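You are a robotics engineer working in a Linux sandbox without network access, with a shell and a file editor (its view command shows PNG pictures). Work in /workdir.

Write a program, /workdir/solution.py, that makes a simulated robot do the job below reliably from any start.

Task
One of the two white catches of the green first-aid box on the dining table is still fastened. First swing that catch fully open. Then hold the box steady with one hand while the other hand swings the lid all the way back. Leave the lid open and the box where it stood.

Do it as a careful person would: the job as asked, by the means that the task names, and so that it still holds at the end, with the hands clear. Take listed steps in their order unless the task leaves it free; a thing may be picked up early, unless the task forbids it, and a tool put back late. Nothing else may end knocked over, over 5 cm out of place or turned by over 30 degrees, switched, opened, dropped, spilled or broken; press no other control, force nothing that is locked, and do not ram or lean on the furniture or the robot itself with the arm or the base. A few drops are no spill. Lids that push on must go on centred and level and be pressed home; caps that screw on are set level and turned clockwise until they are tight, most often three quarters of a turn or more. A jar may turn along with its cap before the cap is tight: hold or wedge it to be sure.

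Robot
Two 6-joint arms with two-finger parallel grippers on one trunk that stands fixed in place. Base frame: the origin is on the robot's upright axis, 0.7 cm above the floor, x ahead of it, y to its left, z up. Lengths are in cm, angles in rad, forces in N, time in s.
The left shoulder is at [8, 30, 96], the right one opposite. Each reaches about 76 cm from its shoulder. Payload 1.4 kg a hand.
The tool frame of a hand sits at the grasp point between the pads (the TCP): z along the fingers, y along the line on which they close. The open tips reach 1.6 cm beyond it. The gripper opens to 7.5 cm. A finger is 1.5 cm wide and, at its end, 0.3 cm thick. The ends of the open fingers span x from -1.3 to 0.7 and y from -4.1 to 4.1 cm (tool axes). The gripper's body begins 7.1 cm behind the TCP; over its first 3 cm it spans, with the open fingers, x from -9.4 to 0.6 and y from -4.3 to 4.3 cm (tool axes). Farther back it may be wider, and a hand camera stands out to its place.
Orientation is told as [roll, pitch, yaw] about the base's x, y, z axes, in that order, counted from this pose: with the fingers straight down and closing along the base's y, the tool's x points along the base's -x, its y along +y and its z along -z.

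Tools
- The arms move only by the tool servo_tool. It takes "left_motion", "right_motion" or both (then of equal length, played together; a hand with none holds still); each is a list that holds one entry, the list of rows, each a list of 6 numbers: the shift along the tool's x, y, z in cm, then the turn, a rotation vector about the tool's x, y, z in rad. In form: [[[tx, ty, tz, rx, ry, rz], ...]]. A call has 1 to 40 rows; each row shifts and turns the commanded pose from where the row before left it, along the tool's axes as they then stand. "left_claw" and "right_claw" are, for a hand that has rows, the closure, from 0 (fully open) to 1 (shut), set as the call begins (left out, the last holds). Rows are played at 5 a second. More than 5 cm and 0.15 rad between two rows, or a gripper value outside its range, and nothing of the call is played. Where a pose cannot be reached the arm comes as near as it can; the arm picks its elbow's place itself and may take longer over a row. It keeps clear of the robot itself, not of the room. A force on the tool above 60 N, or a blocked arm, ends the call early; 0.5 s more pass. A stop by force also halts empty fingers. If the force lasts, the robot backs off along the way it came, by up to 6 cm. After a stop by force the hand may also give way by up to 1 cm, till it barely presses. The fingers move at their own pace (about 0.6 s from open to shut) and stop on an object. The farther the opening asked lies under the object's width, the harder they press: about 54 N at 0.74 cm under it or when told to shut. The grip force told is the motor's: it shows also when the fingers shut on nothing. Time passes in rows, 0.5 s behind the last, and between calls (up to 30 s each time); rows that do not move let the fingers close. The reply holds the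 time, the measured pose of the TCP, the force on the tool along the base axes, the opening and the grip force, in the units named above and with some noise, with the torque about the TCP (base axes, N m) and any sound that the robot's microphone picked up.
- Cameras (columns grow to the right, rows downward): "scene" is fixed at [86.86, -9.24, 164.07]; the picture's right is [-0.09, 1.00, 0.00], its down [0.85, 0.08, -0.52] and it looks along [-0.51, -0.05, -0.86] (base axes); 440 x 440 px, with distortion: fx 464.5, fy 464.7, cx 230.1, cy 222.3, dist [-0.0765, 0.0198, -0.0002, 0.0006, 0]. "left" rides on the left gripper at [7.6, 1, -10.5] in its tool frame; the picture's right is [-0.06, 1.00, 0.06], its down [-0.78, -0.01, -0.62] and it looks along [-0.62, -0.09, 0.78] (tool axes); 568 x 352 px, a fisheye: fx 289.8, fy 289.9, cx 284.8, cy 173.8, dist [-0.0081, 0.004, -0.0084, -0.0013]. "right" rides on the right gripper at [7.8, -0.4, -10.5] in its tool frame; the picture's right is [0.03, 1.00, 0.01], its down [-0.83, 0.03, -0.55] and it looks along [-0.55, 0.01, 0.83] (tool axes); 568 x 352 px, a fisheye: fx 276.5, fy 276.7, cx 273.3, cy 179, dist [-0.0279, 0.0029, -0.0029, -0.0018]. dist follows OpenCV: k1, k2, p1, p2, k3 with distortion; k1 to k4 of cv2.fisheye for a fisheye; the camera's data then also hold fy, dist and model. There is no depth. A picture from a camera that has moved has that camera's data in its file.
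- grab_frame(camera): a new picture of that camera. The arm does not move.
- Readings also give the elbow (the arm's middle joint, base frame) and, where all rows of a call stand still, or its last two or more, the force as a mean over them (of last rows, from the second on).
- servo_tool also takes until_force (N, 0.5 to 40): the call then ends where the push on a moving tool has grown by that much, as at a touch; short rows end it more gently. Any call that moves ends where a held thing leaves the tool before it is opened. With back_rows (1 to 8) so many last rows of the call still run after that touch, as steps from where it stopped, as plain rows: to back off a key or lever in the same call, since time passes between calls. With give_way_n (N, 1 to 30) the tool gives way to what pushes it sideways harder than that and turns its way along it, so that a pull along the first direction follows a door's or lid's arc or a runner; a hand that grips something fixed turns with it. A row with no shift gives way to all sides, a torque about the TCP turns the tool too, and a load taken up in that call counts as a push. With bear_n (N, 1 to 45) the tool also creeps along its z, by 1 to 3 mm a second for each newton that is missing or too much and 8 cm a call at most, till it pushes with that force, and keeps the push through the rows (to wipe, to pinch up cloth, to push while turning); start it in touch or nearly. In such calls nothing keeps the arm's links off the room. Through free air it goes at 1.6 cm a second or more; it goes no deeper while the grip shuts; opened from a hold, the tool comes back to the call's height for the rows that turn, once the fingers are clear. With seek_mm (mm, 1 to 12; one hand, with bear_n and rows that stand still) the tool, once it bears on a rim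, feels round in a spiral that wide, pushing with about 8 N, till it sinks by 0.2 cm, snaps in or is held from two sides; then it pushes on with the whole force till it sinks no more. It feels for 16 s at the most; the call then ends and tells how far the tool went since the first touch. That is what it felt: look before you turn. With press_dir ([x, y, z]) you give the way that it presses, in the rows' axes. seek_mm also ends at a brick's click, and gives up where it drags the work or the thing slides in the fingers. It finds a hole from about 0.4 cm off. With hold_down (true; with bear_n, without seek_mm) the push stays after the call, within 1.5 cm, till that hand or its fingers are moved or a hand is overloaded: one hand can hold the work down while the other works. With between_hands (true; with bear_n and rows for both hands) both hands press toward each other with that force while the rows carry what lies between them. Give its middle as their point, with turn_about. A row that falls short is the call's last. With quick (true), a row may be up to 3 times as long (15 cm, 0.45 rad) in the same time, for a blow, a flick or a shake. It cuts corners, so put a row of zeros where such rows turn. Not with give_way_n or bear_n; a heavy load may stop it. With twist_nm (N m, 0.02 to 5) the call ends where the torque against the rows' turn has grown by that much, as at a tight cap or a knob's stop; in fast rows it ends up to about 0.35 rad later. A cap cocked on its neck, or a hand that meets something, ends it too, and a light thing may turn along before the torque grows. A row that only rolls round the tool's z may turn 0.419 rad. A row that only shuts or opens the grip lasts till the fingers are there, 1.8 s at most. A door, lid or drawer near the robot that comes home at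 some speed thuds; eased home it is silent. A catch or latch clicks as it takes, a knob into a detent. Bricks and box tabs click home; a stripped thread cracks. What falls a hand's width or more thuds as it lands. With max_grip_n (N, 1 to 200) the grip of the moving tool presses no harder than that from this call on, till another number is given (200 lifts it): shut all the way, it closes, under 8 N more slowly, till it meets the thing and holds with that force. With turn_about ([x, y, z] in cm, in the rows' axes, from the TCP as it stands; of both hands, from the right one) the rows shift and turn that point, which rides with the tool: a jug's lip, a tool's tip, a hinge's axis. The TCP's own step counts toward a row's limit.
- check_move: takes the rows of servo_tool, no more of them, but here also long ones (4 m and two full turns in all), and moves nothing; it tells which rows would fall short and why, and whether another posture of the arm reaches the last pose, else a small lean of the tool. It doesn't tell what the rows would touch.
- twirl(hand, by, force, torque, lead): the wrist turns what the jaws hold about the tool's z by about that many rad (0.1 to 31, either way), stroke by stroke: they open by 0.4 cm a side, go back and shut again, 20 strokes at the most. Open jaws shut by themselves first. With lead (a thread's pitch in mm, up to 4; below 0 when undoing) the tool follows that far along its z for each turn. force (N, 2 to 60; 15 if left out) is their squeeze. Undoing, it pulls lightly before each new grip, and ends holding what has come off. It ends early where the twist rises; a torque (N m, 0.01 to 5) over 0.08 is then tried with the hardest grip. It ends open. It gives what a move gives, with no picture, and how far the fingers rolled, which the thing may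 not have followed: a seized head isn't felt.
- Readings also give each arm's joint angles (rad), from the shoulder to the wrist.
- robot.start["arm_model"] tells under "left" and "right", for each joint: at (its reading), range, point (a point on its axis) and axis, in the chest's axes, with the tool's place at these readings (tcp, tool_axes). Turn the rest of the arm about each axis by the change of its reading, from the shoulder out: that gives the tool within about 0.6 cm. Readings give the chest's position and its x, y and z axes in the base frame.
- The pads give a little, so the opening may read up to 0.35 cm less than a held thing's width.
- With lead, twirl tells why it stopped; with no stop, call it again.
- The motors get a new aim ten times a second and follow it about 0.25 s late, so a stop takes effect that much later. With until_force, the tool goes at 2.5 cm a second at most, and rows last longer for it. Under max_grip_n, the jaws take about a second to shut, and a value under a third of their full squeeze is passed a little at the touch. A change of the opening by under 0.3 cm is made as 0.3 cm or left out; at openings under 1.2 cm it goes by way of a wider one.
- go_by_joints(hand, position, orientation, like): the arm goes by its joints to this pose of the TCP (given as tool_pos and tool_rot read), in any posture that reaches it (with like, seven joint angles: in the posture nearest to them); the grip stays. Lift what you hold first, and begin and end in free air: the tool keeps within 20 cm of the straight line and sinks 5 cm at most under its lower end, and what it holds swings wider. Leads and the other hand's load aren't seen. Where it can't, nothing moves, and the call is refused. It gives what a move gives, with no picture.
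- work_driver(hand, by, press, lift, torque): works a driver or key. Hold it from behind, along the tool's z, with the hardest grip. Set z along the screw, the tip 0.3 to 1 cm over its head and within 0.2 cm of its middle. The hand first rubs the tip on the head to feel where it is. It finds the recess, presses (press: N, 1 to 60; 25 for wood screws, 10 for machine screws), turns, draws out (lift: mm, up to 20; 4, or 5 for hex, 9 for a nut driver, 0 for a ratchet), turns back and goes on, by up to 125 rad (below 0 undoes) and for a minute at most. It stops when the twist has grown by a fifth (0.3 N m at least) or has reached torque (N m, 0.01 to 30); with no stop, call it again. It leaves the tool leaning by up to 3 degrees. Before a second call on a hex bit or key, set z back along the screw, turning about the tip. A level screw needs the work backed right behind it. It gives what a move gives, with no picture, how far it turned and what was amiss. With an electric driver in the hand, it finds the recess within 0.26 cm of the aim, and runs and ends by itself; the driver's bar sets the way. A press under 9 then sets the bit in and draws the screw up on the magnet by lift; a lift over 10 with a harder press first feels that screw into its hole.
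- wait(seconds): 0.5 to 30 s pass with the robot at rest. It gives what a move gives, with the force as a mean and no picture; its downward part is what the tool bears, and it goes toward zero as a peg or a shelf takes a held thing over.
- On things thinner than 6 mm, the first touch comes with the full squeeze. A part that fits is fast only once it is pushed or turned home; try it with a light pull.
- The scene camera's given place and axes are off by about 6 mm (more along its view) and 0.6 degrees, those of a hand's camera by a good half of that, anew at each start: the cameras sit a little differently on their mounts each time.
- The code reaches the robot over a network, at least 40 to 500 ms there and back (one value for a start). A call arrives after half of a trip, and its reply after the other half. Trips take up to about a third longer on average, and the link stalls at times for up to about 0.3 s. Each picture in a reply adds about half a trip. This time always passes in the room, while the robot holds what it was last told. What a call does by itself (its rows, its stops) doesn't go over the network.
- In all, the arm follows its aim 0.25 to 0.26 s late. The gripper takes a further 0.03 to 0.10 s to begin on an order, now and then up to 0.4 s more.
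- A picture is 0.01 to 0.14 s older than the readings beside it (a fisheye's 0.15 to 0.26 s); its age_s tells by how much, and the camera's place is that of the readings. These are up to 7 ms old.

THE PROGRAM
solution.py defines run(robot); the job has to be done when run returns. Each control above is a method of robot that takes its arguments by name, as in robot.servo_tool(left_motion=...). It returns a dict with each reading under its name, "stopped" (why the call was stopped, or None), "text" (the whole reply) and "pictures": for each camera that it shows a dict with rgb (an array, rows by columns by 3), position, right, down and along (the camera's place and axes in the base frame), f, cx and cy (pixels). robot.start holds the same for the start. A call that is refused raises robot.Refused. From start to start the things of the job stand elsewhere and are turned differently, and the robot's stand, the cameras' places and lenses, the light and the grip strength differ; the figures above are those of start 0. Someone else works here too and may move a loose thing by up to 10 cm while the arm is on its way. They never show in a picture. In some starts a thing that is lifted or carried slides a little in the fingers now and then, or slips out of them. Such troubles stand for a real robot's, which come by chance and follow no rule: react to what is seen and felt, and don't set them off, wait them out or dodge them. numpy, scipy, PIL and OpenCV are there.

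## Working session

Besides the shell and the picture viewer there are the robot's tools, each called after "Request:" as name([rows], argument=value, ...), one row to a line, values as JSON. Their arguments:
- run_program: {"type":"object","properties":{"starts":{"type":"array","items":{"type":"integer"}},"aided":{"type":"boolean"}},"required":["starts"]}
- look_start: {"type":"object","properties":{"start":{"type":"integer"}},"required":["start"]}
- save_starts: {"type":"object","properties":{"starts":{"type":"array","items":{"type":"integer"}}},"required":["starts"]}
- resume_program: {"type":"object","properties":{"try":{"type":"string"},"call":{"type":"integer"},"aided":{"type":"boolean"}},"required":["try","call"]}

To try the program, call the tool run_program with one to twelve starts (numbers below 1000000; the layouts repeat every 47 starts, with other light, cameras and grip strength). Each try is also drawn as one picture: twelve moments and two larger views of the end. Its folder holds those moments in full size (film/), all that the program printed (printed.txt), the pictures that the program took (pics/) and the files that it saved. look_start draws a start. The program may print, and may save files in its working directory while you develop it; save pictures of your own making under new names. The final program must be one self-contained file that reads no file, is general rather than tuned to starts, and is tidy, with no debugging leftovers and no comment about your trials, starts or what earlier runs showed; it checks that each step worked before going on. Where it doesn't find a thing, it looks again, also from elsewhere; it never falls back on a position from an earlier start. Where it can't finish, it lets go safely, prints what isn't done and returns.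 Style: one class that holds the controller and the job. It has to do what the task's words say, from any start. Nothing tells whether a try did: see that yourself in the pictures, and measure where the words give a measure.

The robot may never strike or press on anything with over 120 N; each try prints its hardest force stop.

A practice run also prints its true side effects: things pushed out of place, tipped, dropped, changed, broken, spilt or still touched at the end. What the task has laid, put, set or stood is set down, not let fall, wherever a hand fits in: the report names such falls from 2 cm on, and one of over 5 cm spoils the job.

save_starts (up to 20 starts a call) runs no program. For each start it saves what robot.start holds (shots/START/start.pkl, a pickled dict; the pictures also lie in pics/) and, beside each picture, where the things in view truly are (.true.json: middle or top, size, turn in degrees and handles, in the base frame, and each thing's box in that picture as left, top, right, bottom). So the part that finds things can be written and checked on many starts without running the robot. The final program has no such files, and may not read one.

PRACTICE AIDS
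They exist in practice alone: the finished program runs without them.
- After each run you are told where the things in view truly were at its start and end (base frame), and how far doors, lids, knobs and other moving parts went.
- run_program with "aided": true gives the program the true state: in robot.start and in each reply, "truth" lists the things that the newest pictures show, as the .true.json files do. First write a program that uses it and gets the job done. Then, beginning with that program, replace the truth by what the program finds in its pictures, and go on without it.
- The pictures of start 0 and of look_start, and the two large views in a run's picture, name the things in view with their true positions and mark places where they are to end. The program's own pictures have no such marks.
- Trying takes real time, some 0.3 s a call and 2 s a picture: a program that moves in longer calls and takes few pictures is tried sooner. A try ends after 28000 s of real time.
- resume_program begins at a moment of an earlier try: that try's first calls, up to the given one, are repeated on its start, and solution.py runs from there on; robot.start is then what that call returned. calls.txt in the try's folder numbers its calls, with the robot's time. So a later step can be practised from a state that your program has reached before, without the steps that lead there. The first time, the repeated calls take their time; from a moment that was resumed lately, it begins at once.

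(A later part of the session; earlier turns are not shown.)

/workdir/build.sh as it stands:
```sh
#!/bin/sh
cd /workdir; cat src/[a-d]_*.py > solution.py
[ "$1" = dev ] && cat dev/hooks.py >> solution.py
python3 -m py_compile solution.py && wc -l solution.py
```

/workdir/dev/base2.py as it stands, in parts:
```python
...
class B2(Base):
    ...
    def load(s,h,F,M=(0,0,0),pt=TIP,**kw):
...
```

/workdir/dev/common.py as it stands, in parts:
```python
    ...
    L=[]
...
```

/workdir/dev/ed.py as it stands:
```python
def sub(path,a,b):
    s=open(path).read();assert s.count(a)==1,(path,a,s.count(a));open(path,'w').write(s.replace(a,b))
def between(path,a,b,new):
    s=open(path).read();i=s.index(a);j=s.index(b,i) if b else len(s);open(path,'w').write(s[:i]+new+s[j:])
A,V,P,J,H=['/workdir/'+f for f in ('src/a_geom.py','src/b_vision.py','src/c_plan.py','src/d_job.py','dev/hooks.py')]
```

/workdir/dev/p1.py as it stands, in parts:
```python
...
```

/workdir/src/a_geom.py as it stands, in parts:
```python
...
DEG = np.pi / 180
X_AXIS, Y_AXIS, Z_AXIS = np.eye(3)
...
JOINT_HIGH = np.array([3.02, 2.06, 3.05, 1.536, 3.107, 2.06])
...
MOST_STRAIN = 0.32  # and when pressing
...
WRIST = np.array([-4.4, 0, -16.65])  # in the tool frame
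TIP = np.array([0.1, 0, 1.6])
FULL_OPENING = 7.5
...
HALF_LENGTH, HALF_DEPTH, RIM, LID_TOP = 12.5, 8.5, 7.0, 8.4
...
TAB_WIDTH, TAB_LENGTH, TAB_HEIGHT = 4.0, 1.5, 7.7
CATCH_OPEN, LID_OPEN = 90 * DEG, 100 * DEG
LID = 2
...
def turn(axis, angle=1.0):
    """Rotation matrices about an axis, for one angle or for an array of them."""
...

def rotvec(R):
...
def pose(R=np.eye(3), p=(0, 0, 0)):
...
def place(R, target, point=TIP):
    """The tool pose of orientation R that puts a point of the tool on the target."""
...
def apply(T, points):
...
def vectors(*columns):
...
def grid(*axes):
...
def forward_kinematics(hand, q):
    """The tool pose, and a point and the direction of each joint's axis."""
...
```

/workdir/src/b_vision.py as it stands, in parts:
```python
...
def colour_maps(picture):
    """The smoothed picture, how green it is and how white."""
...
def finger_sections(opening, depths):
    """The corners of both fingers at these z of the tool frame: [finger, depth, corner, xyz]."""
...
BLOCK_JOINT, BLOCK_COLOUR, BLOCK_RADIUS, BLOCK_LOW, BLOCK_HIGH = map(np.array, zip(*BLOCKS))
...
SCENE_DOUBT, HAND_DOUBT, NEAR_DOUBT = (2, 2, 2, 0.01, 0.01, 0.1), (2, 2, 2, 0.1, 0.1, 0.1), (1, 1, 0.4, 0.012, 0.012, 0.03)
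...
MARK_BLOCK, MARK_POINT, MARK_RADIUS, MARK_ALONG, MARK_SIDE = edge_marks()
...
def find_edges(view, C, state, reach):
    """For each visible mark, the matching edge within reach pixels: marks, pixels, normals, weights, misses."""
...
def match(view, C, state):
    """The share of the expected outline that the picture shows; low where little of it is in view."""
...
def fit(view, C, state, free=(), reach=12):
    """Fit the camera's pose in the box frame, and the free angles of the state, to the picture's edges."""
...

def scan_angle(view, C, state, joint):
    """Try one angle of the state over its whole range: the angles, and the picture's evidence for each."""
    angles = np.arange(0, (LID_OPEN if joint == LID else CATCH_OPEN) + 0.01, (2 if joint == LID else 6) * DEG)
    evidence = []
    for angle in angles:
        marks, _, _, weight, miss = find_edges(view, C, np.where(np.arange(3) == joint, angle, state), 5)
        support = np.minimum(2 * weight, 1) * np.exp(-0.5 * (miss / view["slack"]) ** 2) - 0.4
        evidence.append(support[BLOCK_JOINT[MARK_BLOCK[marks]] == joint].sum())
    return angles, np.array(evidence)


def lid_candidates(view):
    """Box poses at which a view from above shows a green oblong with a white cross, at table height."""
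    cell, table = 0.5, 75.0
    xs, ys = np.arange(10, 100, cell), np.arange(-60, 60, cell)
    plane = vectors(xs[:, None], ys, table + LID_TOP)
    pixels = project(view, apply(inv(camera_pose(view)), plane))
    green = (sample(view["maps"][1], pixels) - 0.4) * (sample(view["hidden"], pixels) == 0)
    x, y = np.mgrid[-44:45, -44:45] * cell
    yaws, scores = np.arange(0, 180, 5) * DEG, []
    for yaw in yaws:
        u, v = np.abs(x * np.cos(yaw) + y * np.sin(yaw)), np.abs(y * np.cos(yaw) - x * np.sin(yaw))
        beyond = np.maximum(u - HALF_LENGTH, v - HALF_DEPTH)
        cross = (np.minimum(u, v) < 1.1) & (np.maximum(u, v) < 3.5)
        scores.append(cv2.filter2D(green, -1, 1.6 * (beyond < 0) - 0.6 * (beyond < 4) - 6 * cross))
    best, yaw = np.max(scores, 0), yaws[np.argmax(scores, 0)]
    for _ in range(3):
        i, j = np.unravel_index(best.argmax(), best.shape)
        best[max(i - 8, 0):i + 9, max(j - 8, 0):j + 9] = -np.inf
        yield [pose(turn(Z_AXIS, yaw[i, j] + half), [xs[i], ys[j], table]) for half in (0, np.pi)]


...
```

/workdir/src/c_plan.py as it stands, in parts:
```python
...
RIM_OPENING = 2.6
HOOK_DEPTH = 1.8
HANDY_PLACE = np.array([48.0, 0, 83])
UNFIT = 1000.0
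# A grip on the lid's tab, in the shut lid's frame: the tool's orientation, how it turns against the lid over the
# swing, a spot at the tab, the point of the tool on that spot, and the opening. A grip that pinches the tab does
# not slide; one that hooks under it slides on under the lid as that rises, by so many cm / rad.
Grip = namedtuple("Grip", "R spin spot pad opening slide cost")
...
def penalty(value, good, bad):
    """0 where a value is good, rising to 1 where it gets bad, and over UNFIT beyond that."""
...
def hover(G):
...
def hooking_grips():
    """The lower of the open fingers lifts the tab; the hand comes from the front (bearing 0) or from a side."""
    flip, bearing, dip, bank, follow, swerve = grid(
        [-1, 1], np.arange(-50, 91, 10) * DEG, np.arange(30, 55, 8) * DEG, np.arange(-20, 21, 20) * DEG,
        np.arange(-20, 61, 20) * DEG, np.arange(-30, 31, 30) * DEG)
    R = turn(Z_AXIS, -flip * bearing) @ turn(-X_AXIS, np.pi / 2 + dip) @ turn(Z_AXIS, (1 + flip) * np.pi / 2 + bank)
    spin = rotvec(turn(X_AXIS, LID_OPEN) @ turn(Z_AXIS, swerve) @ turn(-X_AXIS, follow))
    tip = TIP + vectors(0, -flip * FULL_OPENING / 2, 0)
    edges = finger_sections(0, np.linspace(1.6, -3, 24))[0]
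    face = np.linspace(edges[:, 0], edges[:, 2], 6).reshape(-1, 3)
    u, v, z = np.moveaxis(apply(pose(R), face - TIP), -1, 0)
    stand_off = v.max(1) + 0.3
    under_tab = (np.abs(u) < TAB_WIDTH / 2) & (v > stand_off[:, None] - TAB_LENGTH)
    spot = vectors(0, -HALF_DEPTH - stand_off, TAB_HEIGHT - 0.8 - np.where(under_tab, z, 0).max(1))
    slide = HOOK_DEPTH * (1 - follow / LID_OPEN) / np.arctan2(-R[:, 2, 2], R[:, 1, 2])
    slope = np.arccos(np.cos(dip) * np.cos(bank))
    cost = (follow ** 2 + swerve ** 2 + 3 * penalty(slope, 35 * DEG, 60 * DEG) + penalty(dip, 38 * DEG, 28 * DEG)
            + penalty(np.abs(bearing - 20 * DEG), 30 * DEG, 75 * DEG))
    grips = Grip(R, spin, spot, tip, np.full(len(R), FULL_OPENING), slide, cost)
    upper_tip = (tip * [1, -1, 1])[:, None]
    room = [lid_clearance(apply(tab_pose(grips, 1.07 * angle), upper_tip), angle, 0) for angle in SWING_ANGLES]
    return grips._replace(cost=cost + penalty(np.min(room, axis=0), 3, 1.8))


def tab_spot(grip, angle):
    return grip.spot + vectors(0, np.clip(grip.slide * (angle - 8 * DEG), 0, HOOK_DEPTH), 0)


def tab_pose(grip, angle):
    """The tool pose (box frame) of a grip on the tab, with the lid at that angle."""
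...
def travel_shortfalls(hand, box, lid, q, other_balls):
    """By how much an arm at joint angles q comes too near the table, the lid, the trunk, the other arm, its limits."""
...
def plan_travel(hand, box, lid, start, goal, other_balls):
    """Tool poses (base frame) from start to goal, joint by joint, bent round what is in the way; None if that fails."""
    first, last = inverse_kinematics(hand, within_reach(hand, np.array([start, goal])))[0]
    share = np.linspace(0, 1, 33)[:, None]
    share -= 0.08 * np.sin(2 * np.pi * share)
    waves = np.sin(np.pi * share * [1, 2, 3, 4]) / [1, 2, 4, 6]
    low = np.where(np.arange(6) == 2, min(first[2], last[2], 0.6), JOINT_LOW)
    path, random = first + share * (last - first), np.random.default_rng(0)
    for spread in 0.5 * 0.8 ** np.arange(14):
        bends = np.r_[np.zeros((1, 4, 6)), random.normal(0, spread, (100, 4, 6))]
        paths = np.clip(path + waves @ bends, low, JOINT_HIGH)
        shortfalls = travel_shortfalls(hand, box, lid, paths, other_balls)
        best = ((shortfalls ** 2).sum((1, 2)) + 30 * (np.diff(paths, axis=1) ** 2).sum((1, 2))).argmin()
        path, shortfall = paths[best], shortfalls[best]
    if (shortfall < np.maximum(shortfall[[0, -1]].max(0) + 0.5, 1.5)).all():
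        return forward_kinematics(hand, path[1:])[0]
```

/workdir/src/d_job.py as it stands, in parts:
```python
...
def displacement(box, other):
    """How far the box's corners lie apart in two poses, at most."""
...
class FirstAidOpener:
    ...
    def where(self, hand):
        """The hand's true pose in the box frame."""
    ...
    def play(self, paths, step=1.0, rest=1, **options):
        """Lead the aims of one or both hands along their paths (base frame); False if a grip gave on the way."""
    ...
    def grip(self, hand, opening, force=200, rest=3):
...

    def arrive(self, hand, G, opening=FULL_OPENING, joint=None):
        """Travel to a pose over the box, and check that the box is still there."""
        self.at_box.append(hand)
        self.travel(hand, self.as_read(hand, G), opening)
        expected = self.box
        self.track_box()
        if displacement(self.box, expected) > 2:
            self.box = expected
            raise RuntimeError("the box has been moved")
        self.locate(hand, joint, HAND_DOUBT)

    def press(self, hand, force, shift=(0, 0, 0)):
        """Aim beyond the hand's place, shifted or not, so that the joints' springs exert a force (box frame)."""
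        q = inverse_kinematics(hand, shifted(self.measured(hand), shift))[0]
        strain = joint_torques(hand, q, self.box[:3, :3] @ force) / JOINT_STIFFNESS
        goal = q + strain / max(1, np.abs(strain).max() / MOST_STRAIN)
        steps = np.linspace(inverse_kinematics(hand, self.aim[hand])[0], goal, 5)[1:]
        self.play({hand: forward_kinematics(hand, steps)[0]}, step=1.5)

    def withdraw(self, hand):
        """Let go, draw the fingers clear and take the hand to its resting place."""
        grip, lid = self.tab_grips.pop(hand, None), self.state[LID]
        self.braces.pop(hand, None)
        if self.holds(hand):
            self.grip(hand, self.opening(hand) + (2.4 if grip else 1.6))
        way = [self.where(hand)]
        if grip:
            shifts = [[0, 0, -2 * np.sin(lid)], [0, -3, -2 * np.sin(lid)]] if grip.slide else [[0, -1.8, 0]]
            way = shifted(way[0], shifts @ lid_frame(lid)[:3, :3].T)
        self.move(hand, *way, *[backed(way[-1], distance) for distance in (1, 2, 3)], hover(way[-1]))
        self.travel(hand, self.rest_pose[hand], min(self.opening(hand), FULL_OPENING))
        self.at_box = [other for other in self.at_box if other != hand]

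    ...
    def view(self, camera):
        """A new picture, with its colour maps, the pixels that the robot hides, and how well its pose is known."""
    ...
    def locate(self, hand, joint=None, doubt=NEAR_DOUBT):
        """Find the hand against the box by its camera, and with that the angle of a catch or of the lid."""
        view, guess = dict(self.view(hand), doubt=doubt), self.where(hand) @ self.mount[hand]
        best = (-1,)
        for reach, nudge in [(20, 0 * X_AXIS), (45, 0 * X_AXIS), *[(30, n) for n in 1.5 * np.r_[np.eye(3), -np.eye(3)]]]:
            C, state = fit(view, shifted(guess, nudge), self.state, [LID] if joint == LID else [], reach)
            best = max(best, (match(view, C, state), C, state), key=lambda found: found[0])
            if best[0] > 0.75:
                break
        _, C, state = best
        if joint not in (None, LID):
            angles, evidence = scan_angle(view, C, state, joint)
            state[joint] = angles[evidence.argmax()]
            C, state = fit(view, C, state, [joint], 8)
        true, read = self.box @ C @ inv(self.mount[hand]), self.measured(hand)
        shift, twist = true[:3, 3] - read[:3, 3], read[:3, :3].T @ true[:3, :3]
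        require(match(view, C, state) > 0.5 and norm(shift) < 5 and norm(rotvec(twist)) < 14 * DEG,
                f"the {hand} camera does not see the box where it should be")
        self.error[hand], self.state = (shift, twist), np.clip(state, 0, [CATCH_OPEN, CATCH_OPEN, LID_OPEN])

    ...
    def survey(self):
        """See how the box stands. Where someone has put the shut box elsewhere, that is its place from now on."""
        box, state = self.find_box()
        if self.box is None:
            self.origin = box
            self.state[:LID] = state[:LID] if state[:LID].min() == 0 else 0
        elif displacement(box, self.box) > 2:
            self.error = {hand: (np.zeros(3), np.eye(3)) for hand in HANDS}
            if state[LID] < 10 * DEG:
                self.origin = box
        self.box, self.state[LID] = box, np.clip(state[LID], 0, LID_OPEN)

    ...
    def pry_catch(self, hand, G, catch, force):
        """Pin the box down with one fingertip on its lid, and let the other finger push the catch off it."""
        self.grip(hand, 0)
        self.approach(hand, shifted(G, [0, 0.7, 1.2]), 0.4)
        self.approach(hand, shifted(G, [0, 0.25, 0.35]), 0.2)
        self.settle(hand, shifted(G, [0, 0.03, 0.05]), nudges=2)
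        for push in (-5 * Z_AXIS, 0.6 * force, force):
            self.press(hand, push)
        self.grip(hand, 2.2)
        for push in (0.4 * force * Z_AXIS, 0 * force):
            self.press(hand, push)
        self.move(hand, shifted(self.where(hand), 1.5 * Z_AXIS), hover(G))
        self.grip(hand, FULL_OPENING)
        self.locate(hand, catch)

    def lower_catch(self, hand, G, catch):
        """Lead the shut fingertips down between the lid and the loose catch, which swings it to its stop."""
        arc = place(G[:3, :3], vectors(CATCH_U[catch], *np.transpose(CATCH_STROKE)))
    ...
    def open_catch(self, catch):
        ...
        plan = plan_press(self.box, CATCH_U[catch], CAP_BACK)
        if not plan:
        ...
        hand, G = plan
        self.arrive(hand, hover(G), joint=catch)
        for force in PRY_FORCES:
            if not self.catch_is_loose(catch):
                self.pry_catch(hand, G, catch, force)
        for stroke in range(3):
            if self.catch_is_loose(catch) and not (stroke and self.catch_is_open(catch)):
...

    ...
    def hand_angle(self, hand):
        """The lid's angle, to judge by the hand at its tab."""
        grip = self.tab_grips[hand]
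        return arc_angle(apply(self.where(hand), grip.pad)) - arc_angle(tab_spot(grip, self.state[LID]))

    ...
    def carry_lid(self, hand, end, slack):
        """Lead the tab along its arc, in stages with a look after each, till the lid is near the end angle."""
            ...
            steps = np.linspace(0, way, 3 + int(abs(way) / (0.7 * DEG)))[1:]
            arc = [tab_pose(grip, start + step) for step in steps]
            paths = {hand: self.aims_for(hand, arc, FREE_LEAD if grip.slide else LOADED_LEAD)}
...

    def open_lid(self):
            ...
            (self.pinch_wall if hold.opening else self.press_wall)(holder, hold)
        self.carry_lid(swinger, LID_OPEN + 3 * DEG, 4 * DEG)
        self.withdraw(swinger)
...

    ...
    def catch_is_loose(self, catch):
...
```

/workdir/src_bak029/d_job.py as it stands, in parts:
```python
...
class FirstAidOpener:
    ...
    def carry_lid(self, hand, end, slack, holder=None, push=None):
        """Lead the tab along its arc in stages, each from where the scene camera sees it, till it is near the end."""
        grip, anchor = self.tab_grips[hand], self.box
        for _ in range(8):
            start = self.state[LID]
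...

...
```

View /workdir/pics/show.png

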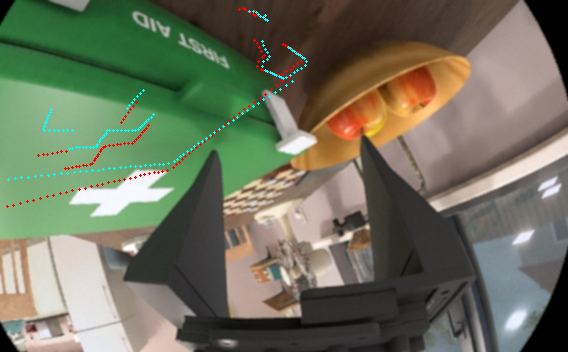

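```bash
cd /workdir && cat > /tmp/t.py <<'EOF'
exec(open('/workdir/dev/common.py').read())
L=pickle.load(open('runs/030_start18/log.pkl','rb'));e=L[26];v=dict(e['view']);v['maps']=colour_maps(v)
M=e['mount'];G0=e['guess']@inv(M);best=(0,)
t=time.time()
for r in np.r_[np.eye(3),-np.eye(3)]:
  for a in (0.08,0.16):
    G=G0@place(turn(r,a),WRIST,WRIST)
    C,st=fit(v,G@M,e['state0'],[],45);m=match(v,C,st);print(r,a,'%.2f'%m)
    if m>best[0]: best=(m,C)
print(time.time()-t)
G=best[1]@inv(M);print(best[0],G[:3,3]-G0[:3,3],rotvec(G0[:3,:3].T@G[:3,:3])/DEG,'cam',best[1][:3,3],e['guess'][:3,3])
print(e['read']['left_joint angles'])
import re
E=[]
for f in glob.glob('runs/0[23]*/log.txt'):
    for l in open(f):
        m=re.search(r'LOC.* err \[(.*?)\] \[(.*?)\]',l)
        if m: E.append((norm(np.array(m[1].split(),float)),norm(np.array(m[2].split(),float))))
print(np.percentile(E,[50,90,99,100],axis=0))
EOF
python3 /tmp/t.py
```

```text
[1. 0. 0.] 0.08 0.11
[1. 0. 0.] 0.16 0.16
[0. 1. 0.] 0.08 0.90
[0. 1. 0.] 0.16 0.90
[0. 0. 1.] 0.08 0.90
[0. 0. 1.] 0.16 0.90
[-1. -0. -0.] 0.08 0.08
[-1. -0. -0.] 0.16 0.17
[-0. -1. -0.] 0.08 0.04
[-0. -1. -0.] 0.16 0.07
[-0. -0. -1.] 0.08 0.11
[-0. -0. -1.] 0.16 0.06
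0.931910514831543
0.9041916167664671 [ 1.63 -1.84 -3.88] [-0.95  8.11  0.6 ] cam [  9.44 -14.72  14.71] [  7.81 -13.59  16.84]
[0.485, 0.965, 0.0, 0.956, 0.408, 1.766, -0.241]
[[1.34 3.44]
 [2.34 4.5 ]
 [3.4  6.55]
 [3.77 7.14]]
```

```bash
cd /workdir && cat > /tmp/e.py <<'EOF'
exec(open('/workdir/dev/ed.py').read())
# hooks: stand-off from the whole finger, slide only as far as the pivoting finger goes by itself
between(P,"    tip = TIP + vectors(0, -flip","    slope = np.arccos",'''    tip = TIP + vectors(0, -flip * FULL_OPENING / 2, 0)
    edges = finger_sections(0, np.linspace(1.6, -3, 24))[0]
    finger = np.linspace(edges[:, :2], edges[:, 2:], 6).reshape(-1, 3) - TIP
    u, v, z = np.moveaxis(apply(pose(R), finger * vectors(1, -flip, 1)[:, None]), -1, 0)
    stand_off = v.max(1) + 0.25
    under_tab = (np.abs(u) < TAB_WIDTH / 2) & (v > stand_off[:, None] - TAB_LENGTH)
    drop = np.where(under_tab, z, 0).max(1)
    spot = vectors(0, -HALF_DEPTH - stand_off, TAB_HEIGHT - 0.8 - drop)
    slide = 0.2 + drop / np.sin(dip) * (norm(R[:, 1:, 2], axis=1) - R[:, 1, 2])
    overlap = np.where(np.abs(u) < TAB_WIDTH / 2 - 0.5, v, -1).max(1) - stand_off + TAB_LENGTH
''')
sub(P,"            + penalty(np.abs(bearing - 20 * DEG), 30 * DEG, 75 * DEG))","            + 2 * penalty(overlap, 1.25, 0.9) + bank ** 2)")
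sub(P,"np.clip(grip.slide * (angle - 8 * DEG), 0, HOOK_DEPTH)","np.clip(1.3 * (angle - 5 * DEG), 0, grip.slide)")
sub(P,"HOOK_DEPTH = 1.8\n","")
sub(P,"""A grip that pinches the tab does
# not slide; one that hooks under it slides on under the lid as that rises, by so many cm / rad.""","""A fingertip that hooks under the
# tab slides so far on under the lid as that rises; a pinch does not slide.""")
between(P,"    path, random = first","        return forward_kinematics(hand, path[1:])[0]",'''    path, random = first + share * (last - first), np.random.default_rng(0)
    unavoidable = np.c_[1 - share, share] ** 8 @ travel_shortfalls(hand, box, lid, path[[0, -1]], other_balls)
    for spread in 0.5 * 0.8 ** np.arange(14):
        bends = np.r_[np.zeros((1, 4, 6)), random.normal(0, spread, (100, 4, 6))]
        paths = np.clip(path + waves @ bends, low, JOINT_HIGH)
        shortfalls = np.maximum(travel_shortfalls(hand, box, lid, paths, other_balls) - unavoidable, 0)
        best = ((shortfalls ** 2).sum((1, 2)) + 30 * (np.diff(paths, axis=1) ** 2).sum((1, 2))).argmin()
        path, shortfall = paths[best], shortfalls[best]
    if shortfall.max() < 1.5:
''')
between(J,"        view, guess = dict(self.view(hand)","            best = max(best, (match",'''        view, best = dict(self.view(hand), doubt=doubt), (-1,)
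        for reach, nudge in [(20, 0 * X_AXIS), *[(45, n) for n in sorted(vectors(*grid(*[[0, -0.11, 0.11]] * 3)), key=norm)]]:
            guess = self.where(hand) @ place(turn(nudge), WRIST, WRIST) @ self.mount[hand]
            view["doubt"] = doubt if reach == 20 else HAND_DOUBT
            C, state = fit(view, guess, self.state, [LID] if joint == LID else [], reach)
''')
sub(J,"norm(shift) < 5 and norm(rotvec(twist)) < 14 * DEG","norm(shift) < 7 and norm(rotvec(twist)) < 16 * DEG")
sub(J,"        elif displacement(box, self.box) > 2:\n","        elif displacement(box, self.box) > 4.5:\n")
sub(J,'''        grip = self.tab_grips[hand]
        for _ in range(9):''','''        grip, anchor = self.tab_grips[hand], self.box
        for _ in range(9):''')
sub(J,"arc = [tab_pose(grip, start + step) for step in steps]","arc = [inv(self.box) @ anchor @ tab_pose(grip, start + step) for step in steps]")
sub(J,"self.carry_lid(swinger, LID_OPEN + 3 * DEG, 4 * DEG)","self.carry_lid(swinger, LID_OPEN + 2 * DEG, 3.5 * DEG)")
sub(J,"shifts = [[0, 0, -2 * np.sin(lid)], [0, -3, -2 * np.sin(lid)]] if grip.slide else [[0, -1.8, 0]]",
      "shifts = vectors(0, [0, 0, 0, 0, -3], np.sin(-lid) * np.array([0.3, 0.7, 1.2, 2, 2])) if grip.slide else [[0, -1.8, 0]]")
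# pry: stop once the arm has no more force to give
sub(J,'''        """Aim beyond the hand's place, shifted or not, so that the joints' springs exert a force (box frame)."""''',
'''        """Aim beyond the hand's place so that the joints' springs exert a force (box frame); False if they cannot."""''')
sub(J,'''        self.play({hand: forward_kinematics(hand, steps)[0]}, step=1.5)
''','''        self.play({hand: forward_kinematics(hand, steps)[0]}, step=1.5)
        return np.abs(strain).max() < MOST_STRAIN
''')
EOF
python3 /tmp/e.py; sed -n '/def locate/,/def track_box/p' src/d_job.py; for r in 029_start6 029_start19 029_start26 029_start28 029_start29 029_start16 030_start9; do dev/K $r "PLAN pry" | head -1;  grep -B1 -m1 "w 2\.[0-9]* 0N" runs/$r/log.txt | sed -E 's/ +/ /g' | cut -c1-140; done
```

```text
    def locate(self, hand, joint=None, doubt=NEAR_DOUBT):
        """Find the hand against the box by its camera, and with that the angle of a catch or of the lid."""
        view, best = dict(self.view(hand), doubt=doubt), (-1,)
        for reach, nudge in [(20, 0 * X_AXIS), *[(45, n) for n in sorted(vectors(*grid(*[[0, -0.11, 0.11]] * 3)), key=norm)]]:
            guess = self.where(hand) @ place(turn(nudge), WRIST, WRIST) @ self.mount[hand]
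            view["doubt"] = doubt if reach == 20 else HAND_DOUBT
            C, state = fit(view, guess, self.state, [LID] if joint == LID else [], reach)
            best = max(best, (match(view, C, state), C, state), key=lambda found: found[0])
            if best[0] > 0.75:
                break
        _, C, state = best
        if joint not in (None, LID):
            angles, evidence = scan_angle(view, C, state, joint)
            state[joint] = angles[evidence.argmax()]
            C, state = fit(view, C, state, [joint], 8)
        true, read = self.box @ C @ inv(self.mount[hand]), self.measured(hand)
        shift, twist = true[:3, 3] - read[:3, 3], read[:3, :3].T @ true[:3, :3]
        require(match(view, C, state) > 0.5 and norm(shift) < 7 and norm(rotvec(twist)) < 16 * DEG,
                f"the {hand} camera does not see the box where it should be")
        self.error[hand], self.state = (shift, twist), np.clip(state, 0, [CATCH_OPEN, CATCH_OPEN, LID_OPEN])

    def track_box(self):
PLAN pry left z [0.26 -0.27 -0.93] y [0. 0.96 -0.28] x [-0.97 -0.07 -0.25]
 16 25.8 l [-7.63 -7.55 8.52] dq [ 4 76 46 -3 58 -14] F [-2 2 14] w 0.0 34N ang [0.0, 90.0, -0.0] box [0. 0. 0.] 0 0
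 17 27.2 l [-7.67 -8.29 8.87] dq [ -3 83 44 -9 79 -21] F [ 1 -1 16] w 2.13 0N ang [41.6, 90.0, -0.0] box [0. 0. 0.] 0 0
PLAN pry left z [-0.57 -0.23 -0.79] y [0. -0.96 0.28] x [0.82 -0.16 -0.55]
 20 36.1 l [-8.06 -7.6 8.23] dq [ -5 109 53 180 -17 14] F [-3 0 15] w 0.0 40N ang [0.0, 90.0, -0.0] box [-0. 0. 0.] 0 0
 21 37.8 l [-8.13 -8.47 8.56] dq [ 2 109 59 185 -36 21] F [ 1 -1 14] w 2.18 0N ang [52.7, 90.0, -0.0] box [-0. 0. 0.] 0 0
PLAN pry right z [-0.57 -0.41 -0.71] y [0.19 -0.91 0.37] x [0.8 -0.08 -0.6]
 16 29.7 r [-7.96 -7.64 8.04] dq [ 1 108 73 202 -49 -28] F [ 0 1 14] w 0.0 42N ang [0.0, 90.0, -0.0] box [-0. -0. 0.] 0 0
 17 31.4 r [-7.84 -8.03 8.52] dq [ 0 116 66 223 -42 -24] F [ 1 1 15] w 2.14 0N ang [90.0, 90.0, -0.0] box [-0. 0.3 0. ] -1 0 heard: click
PLAN pry right z [0.34 -0.29 -0.89] y [0. 0.95 -0.31] x [-0.94 -0.11 -0.33]
 19 28.7 r [-7.6 -7.53 8.35] dq [ -6 93 56 92 -43 15] F [ 2 1 14] w 0.0 39N ang [0.0, 90.0, -0.0] box [0. 0. 0.] 0 0
 20 30.2 r [-7.62 -8.34 8.72] dq [ 0 96 57 103 -65 22] F [ 2 2 15] w 2.14 0N ang [66.0, 90.0, -0.0] box [0. 0. 0.] 0 0
PLAN pry right z [0.26 -0.27 -0.93] y [0. 0.96 -0.28] x [-0.97 -0.07 -0.25]
 19 30.6 r [-7.58 -7.5 8.34] dq [ -6 82 46 48 -47 11] F [ 1 0 14] w 0.0 35N ang [0.0, 90.0, -0.0] box [0. 0. 0.] 0 0
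 20 32.2 r [-7.54 -8.32 8.64] dq [ 0 82 53 45 -75 19] F [ 1 0 15] w 2.14 0N ang [39.1, 90.0, -0.0] box [0. 0.1 0. ] 0 0
PLAN pry left z [-0.57 -0.23 -0.79] y [0. -0.96 0.28] x [0.82 -0.16 -0.55]
 18 29.8 l [-8.22 -7.53 8.36] dq [ -6 107 58 172 15 13] F [ 0 -1 14] w 0.0 38N ang [0.0, 90.0, -0.0] box [0. 0. 0.] 0 0
 19 31.3 l [-8.31 -8.42 8.72] dq [ 0 107 62 191 -1 17] F [ 2 0 14] w 2.18 0N ang [62.0, 90.0, -0.0] box [0. 0. 0.] 0 0
PLAN pry right z [0.26 -0.27 -0.93] y [0. 0.96 -0.28] x [-0.97 -0.07 -0.25]
 17 24.4 r [-7.66 -7.48 8.41] dq [ -6 91 47 70 -35 9] F [ 3 1 15] w 0.0 44N ang [0.0, 90.0, -0.0] box [-0. 0. 0.] 0 0
 18 25.8 r [-7.64 -8.31 8.72] dq [ 0 96 42 93 -50 18] F [-3 -1 14] w 2.15 0N ang [34.6, 90.0, -0.0] box [0.1 0.1 0. ] 0 0
```

```bash
cd /workdir && cat > /tmp/e.py <<'EOF'
exec(open('/workdir/dev/ed.py').read())
between(J,"        view, best = dict(self.view(hand)","        if joint not in (None, LID):",'''        view = dict(self.view(hand), doubt=doubt)
        C, state = find_hand_camera(view, self.where(hand), self.mount[hand], self.state)
''')
sub(J,"if joint not in (None, LID):\n            angles, evidence = scan_angle(view, C, state, joint)\n            state[joint] = angles[evidence.argmax()]\n            C, state = fit(view, C, state, [joint], 8)",
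"if catch is not None:\n            angles, evidence = scan_catch(view, C, state, catch)\n            state[catch] = angles[evidence.argmax()]\n            C, state = fit(view, C, state, [catch], 8)")
sub(J,"def locate(self, hand, joint=None,","def locate(self, hand, catch=None,")
sub(J,"and with that the angle of a catch or of the lid.","and with that the angle of a catch.")
sub(J,"opening=FULL_OPENING, joint=None):","opening=FULL_OPENING, catch=None):")
sub(J,"self.locate(hand, joint, HAND_DOUBT)","self.locate(hand, catch, HAND_DOUBT)")
sub(J,"hover(G), joint=catch)","hover(G), catch=catch)")
between(V,"def scan_angle","def lid_candidates",'''def find_hand_camera(view, G, mount, state):
    """The pose of the camera of a hand that is read to be at G; its wrist may sag or be twisted against that."""
    C, angles = fit(view, G @ mount, state, reach=20)
    best = match(view, C, angles) + 0.1, C, angles
    for twist in sorted(vectors(*grid(*[[0, -0.11, 0.11]] * 3)), key=norm):
        if best[0] > 0.8:
            break
        C, angles = fit(dict(view, doubt=HAND_DOUBT), G @ place(turn(twist), WRIST, WRIST) @ mount, state, reach=45)
        best = max(best, (match(view, C, angles), C, angles), key=lambda found: found[0])
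    return best[1:]


def scan_catch(view, C, state, catch):
    """Try a catch at angles over its whole range: these, and the picture's evidence for each."""
    angles, evidence = np.linspace(0, CATCH_OPEN, 16), []
    for angle in angles:
        marks, _, _, weight, miss = find_edges(view, C, np.where(np.arange(3) == catch, angle, state), 5)
        support = np.minimum(2 * weight, 1) * np.exp(-0.5 * (miss / view["slack"]) ** 2) - 0.4
        evidence.append(support[BLOCK_JOINT[MARK_BLOCK[marks]] == catch].sum())
    return angles, np.array(evidence)


''')
sub(V,"evidence = scan_angle(","evidence = scan_catch(")
sub(J,'''        for push in (-5 * Z_AXIS, 0.6 * force, force):
            self.press(hand, push)
''','''        strong = all([self.press(hand, push) for push in (-5 * Z_AXIS, 0.6 * force, force)])
''')
sub(J,'''        self.locate(hand, catch)

    def lower_catch''','''        self.locate(hand, catch)
        return strong

    def lower_catch''')
sub(J,'''        """Pin the box down with one fingertip on its lid, and let the other finger push the catch off it."""''',
'''        """Pin the box down with one fingertip on its lid, and let the other finger push the catch off it.

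        False if the arm cannot press with that force here.
        """''')
sub(J,'''            if not self.catch_is_loose(catch):
                self.pry_catch(hand, G, catch, force)
''','''            if self.catch_is_loose(catch) or not self.pry_catch(hand, G, catch, force):
                break
''')
EOF
python3 /tmp/e.py && ./build.sh dev && python3 dev/p1.py 9 12 28 19 23 6 15 29 18 0 24; cat dev/p3.py
```

```text
1359 solution.py
9 [57 -12] 45 r HOOK30 z[0.9 0. -0.5] spin[100 0 0] 1.2 hold[-10 11] crack 100 18.4 gap 5.2 [20 14 17] PIN z[0.4 -0.5 -0.8] x[0.8 0.6 0.]
12 [59 1] 52 r HOOK30 z[0.9 0. -0.5] spin[100 0 0] 3.3 hold[-10 10] crack 100 18.8 gap 7.4 [20 14 17] PIN z[0.5 -0.6 -0.6] x[0.8 0.6 0.]
28 [57 -4] 43 r HOOK38 z[0.8 0. -0.6] spin[100 0 0] 0.5 hold[-12 2] crack 42 10.2 gap 5.5 [0 14 5] PIN z[0.5 -0.6 -0.5] x[0.7 0.7 -0.]
19 [51 11] 151 l HOOK38 z[-0.8 0.1 -0.6] spin[100 0 0] 0.5 hold[12 0] crack 32 8.1 gap 7.3 [0 14 0] PIN z[-0.5 -0.6 -0.5] x[-0.7 0.7 -0.]
23 [54 3] 41 r HOOK38 z[0.8 0.1 -0.6] spin[100 0 0] 0.4 hold[-12 0] crack 32 7.9 gap 7.3 [0 14 5] PIN z[0.5 -0.6 -0.5] x[0.7 0.7 -0.]
6 [55 10] -34 r HOOK30 z[0. 0.9 -0.5] spin[120 0 0] 1.3 hold[-12 -6] crack 13 1.0 gap 7.9 [1 9 14]
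15 [47 10] 167 l HOOK38 z[-0.7 0.3 -0.6] spin[80 0 0] 0.5 hold[12 2] crack 39 5.5 gap 4.7 [0 14 4]
29 [54 -7] 26 r HOOK38 z[0.8 0. -0.6] spin[100 0 0] 0.4 hold[-12 2] crack 28 3.4 gap 5.2 [0 17 15]
18 [58 -5] 168 l HOOK30 z[-0.6 0.7 -0.5] spin[120 0 0] 1.1 hold[12 2] crack 24 2.3 gap 7.0 [1 4 4]
0 [50 -13] -20 r HOOK38 z[-0.1 0.8 -0.6] spin[120 0 0] 0.2 hold[-12 -6] crack 14 1.3 gap 8.2 [0 14 9]
24 [51 10] -84 l HOOK38 z[0.3 0.7 -0.6] spin[100 0 0] 0.0 hold[12 -6] crack 13 1.0 gap 9.7 [0 6 5]
exec(open('/workdir/dev/common.py').read())
from multiprocessing import Pool
def one(n):
    B=shotB(n%40)
    if n>=40:
        rg=np.random.default_rng(n);B=pose(turn(Z_AXIS,rg.uniform(-np.pi,np.pi)),[rg.uniform(44,60),rg.uniform(-14,14),B[2,3]])
    home={h:pose(np.diag([-1.,1,-1]),[39.7,30*SIDE[h],88.5]) for h in HANDS}
    rest={h:shifted(home[h],[-5,9*SIDE[h],7]) for h in HANDS}
    at=dict(home);out=[]
    def go(h,goal,lid,start=None):
        o,=set(HANDS)-{h};ob=arm_balls(o,at[o],inverse_kinematics(o,at[o])[0])
        t=time.time();p=plan_travel(h,B,lid,at[h] if start is None else start,goal,ob);at[h]=goal
        if p is None: out.append('FAIL');return
        q=inverse_kinematics(h,p)[0];sf=travel_shortfalls(h,B,lid,q,ob)[3:-3].max(0)
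        out.append('%s %dcm'%(''.join('%d'%min(9,round(x)) for x in sf),norm(np.diff(p[:,:3,3],axis=0),axis=1).sum()))
    pp=plan_press(B,-8,CAP_BACK);pl=plan_lid(B)
    head='%d %s %d'%(n,B[:2,3].round().astype(int),np.degrees(np.arctan2(B[1,0],B[0,0])))
    if not pp or not pl: return head+' NOPLAN %s %s'%(bool(pp),bool(pl))
    h,G=pp;sw,g,ho,hold=pl
    go(h,B@hover(G),0);go(h,rest[h],0,B@hover(hover(G)))
    go(sw,B@shifted(hover(tab_pose(g,0)),-Y_AXIS),0);at[sw]=B@tab_pose(g,0)
    go(ho,B@hover(hold.brace),0);at[ho]=B@hold.rim
    go(sw,rest[sw],LID_OPEN,B@hover(tab_pose(g,LID_OPEN)))
    go(ho,rest[ho],LID_OPEN,B@hover(hold.rim))
    hb=rate(ho,B,hold.rim)[2];gap=min(arm_clearance(rate(sw,B,tab_pose(g,a))[2],hb) for a in np.linspace(0,LID_OPEN,21))
    return head+' %s %s %.1f crack %d %.1f gap %.1f | '%(sw[0],'END' if g.width>3.9 else 'FACE',g.cost,hold.crack/DEG,hold.cost,gap)+' | '.join(out)
if __name__=='__main__':
    with Pool(os.cpu_count()) as P:
        for l in P.imap(one,range(int(sys.argv[1]),int(sys.argv[2]))): print(l)
```

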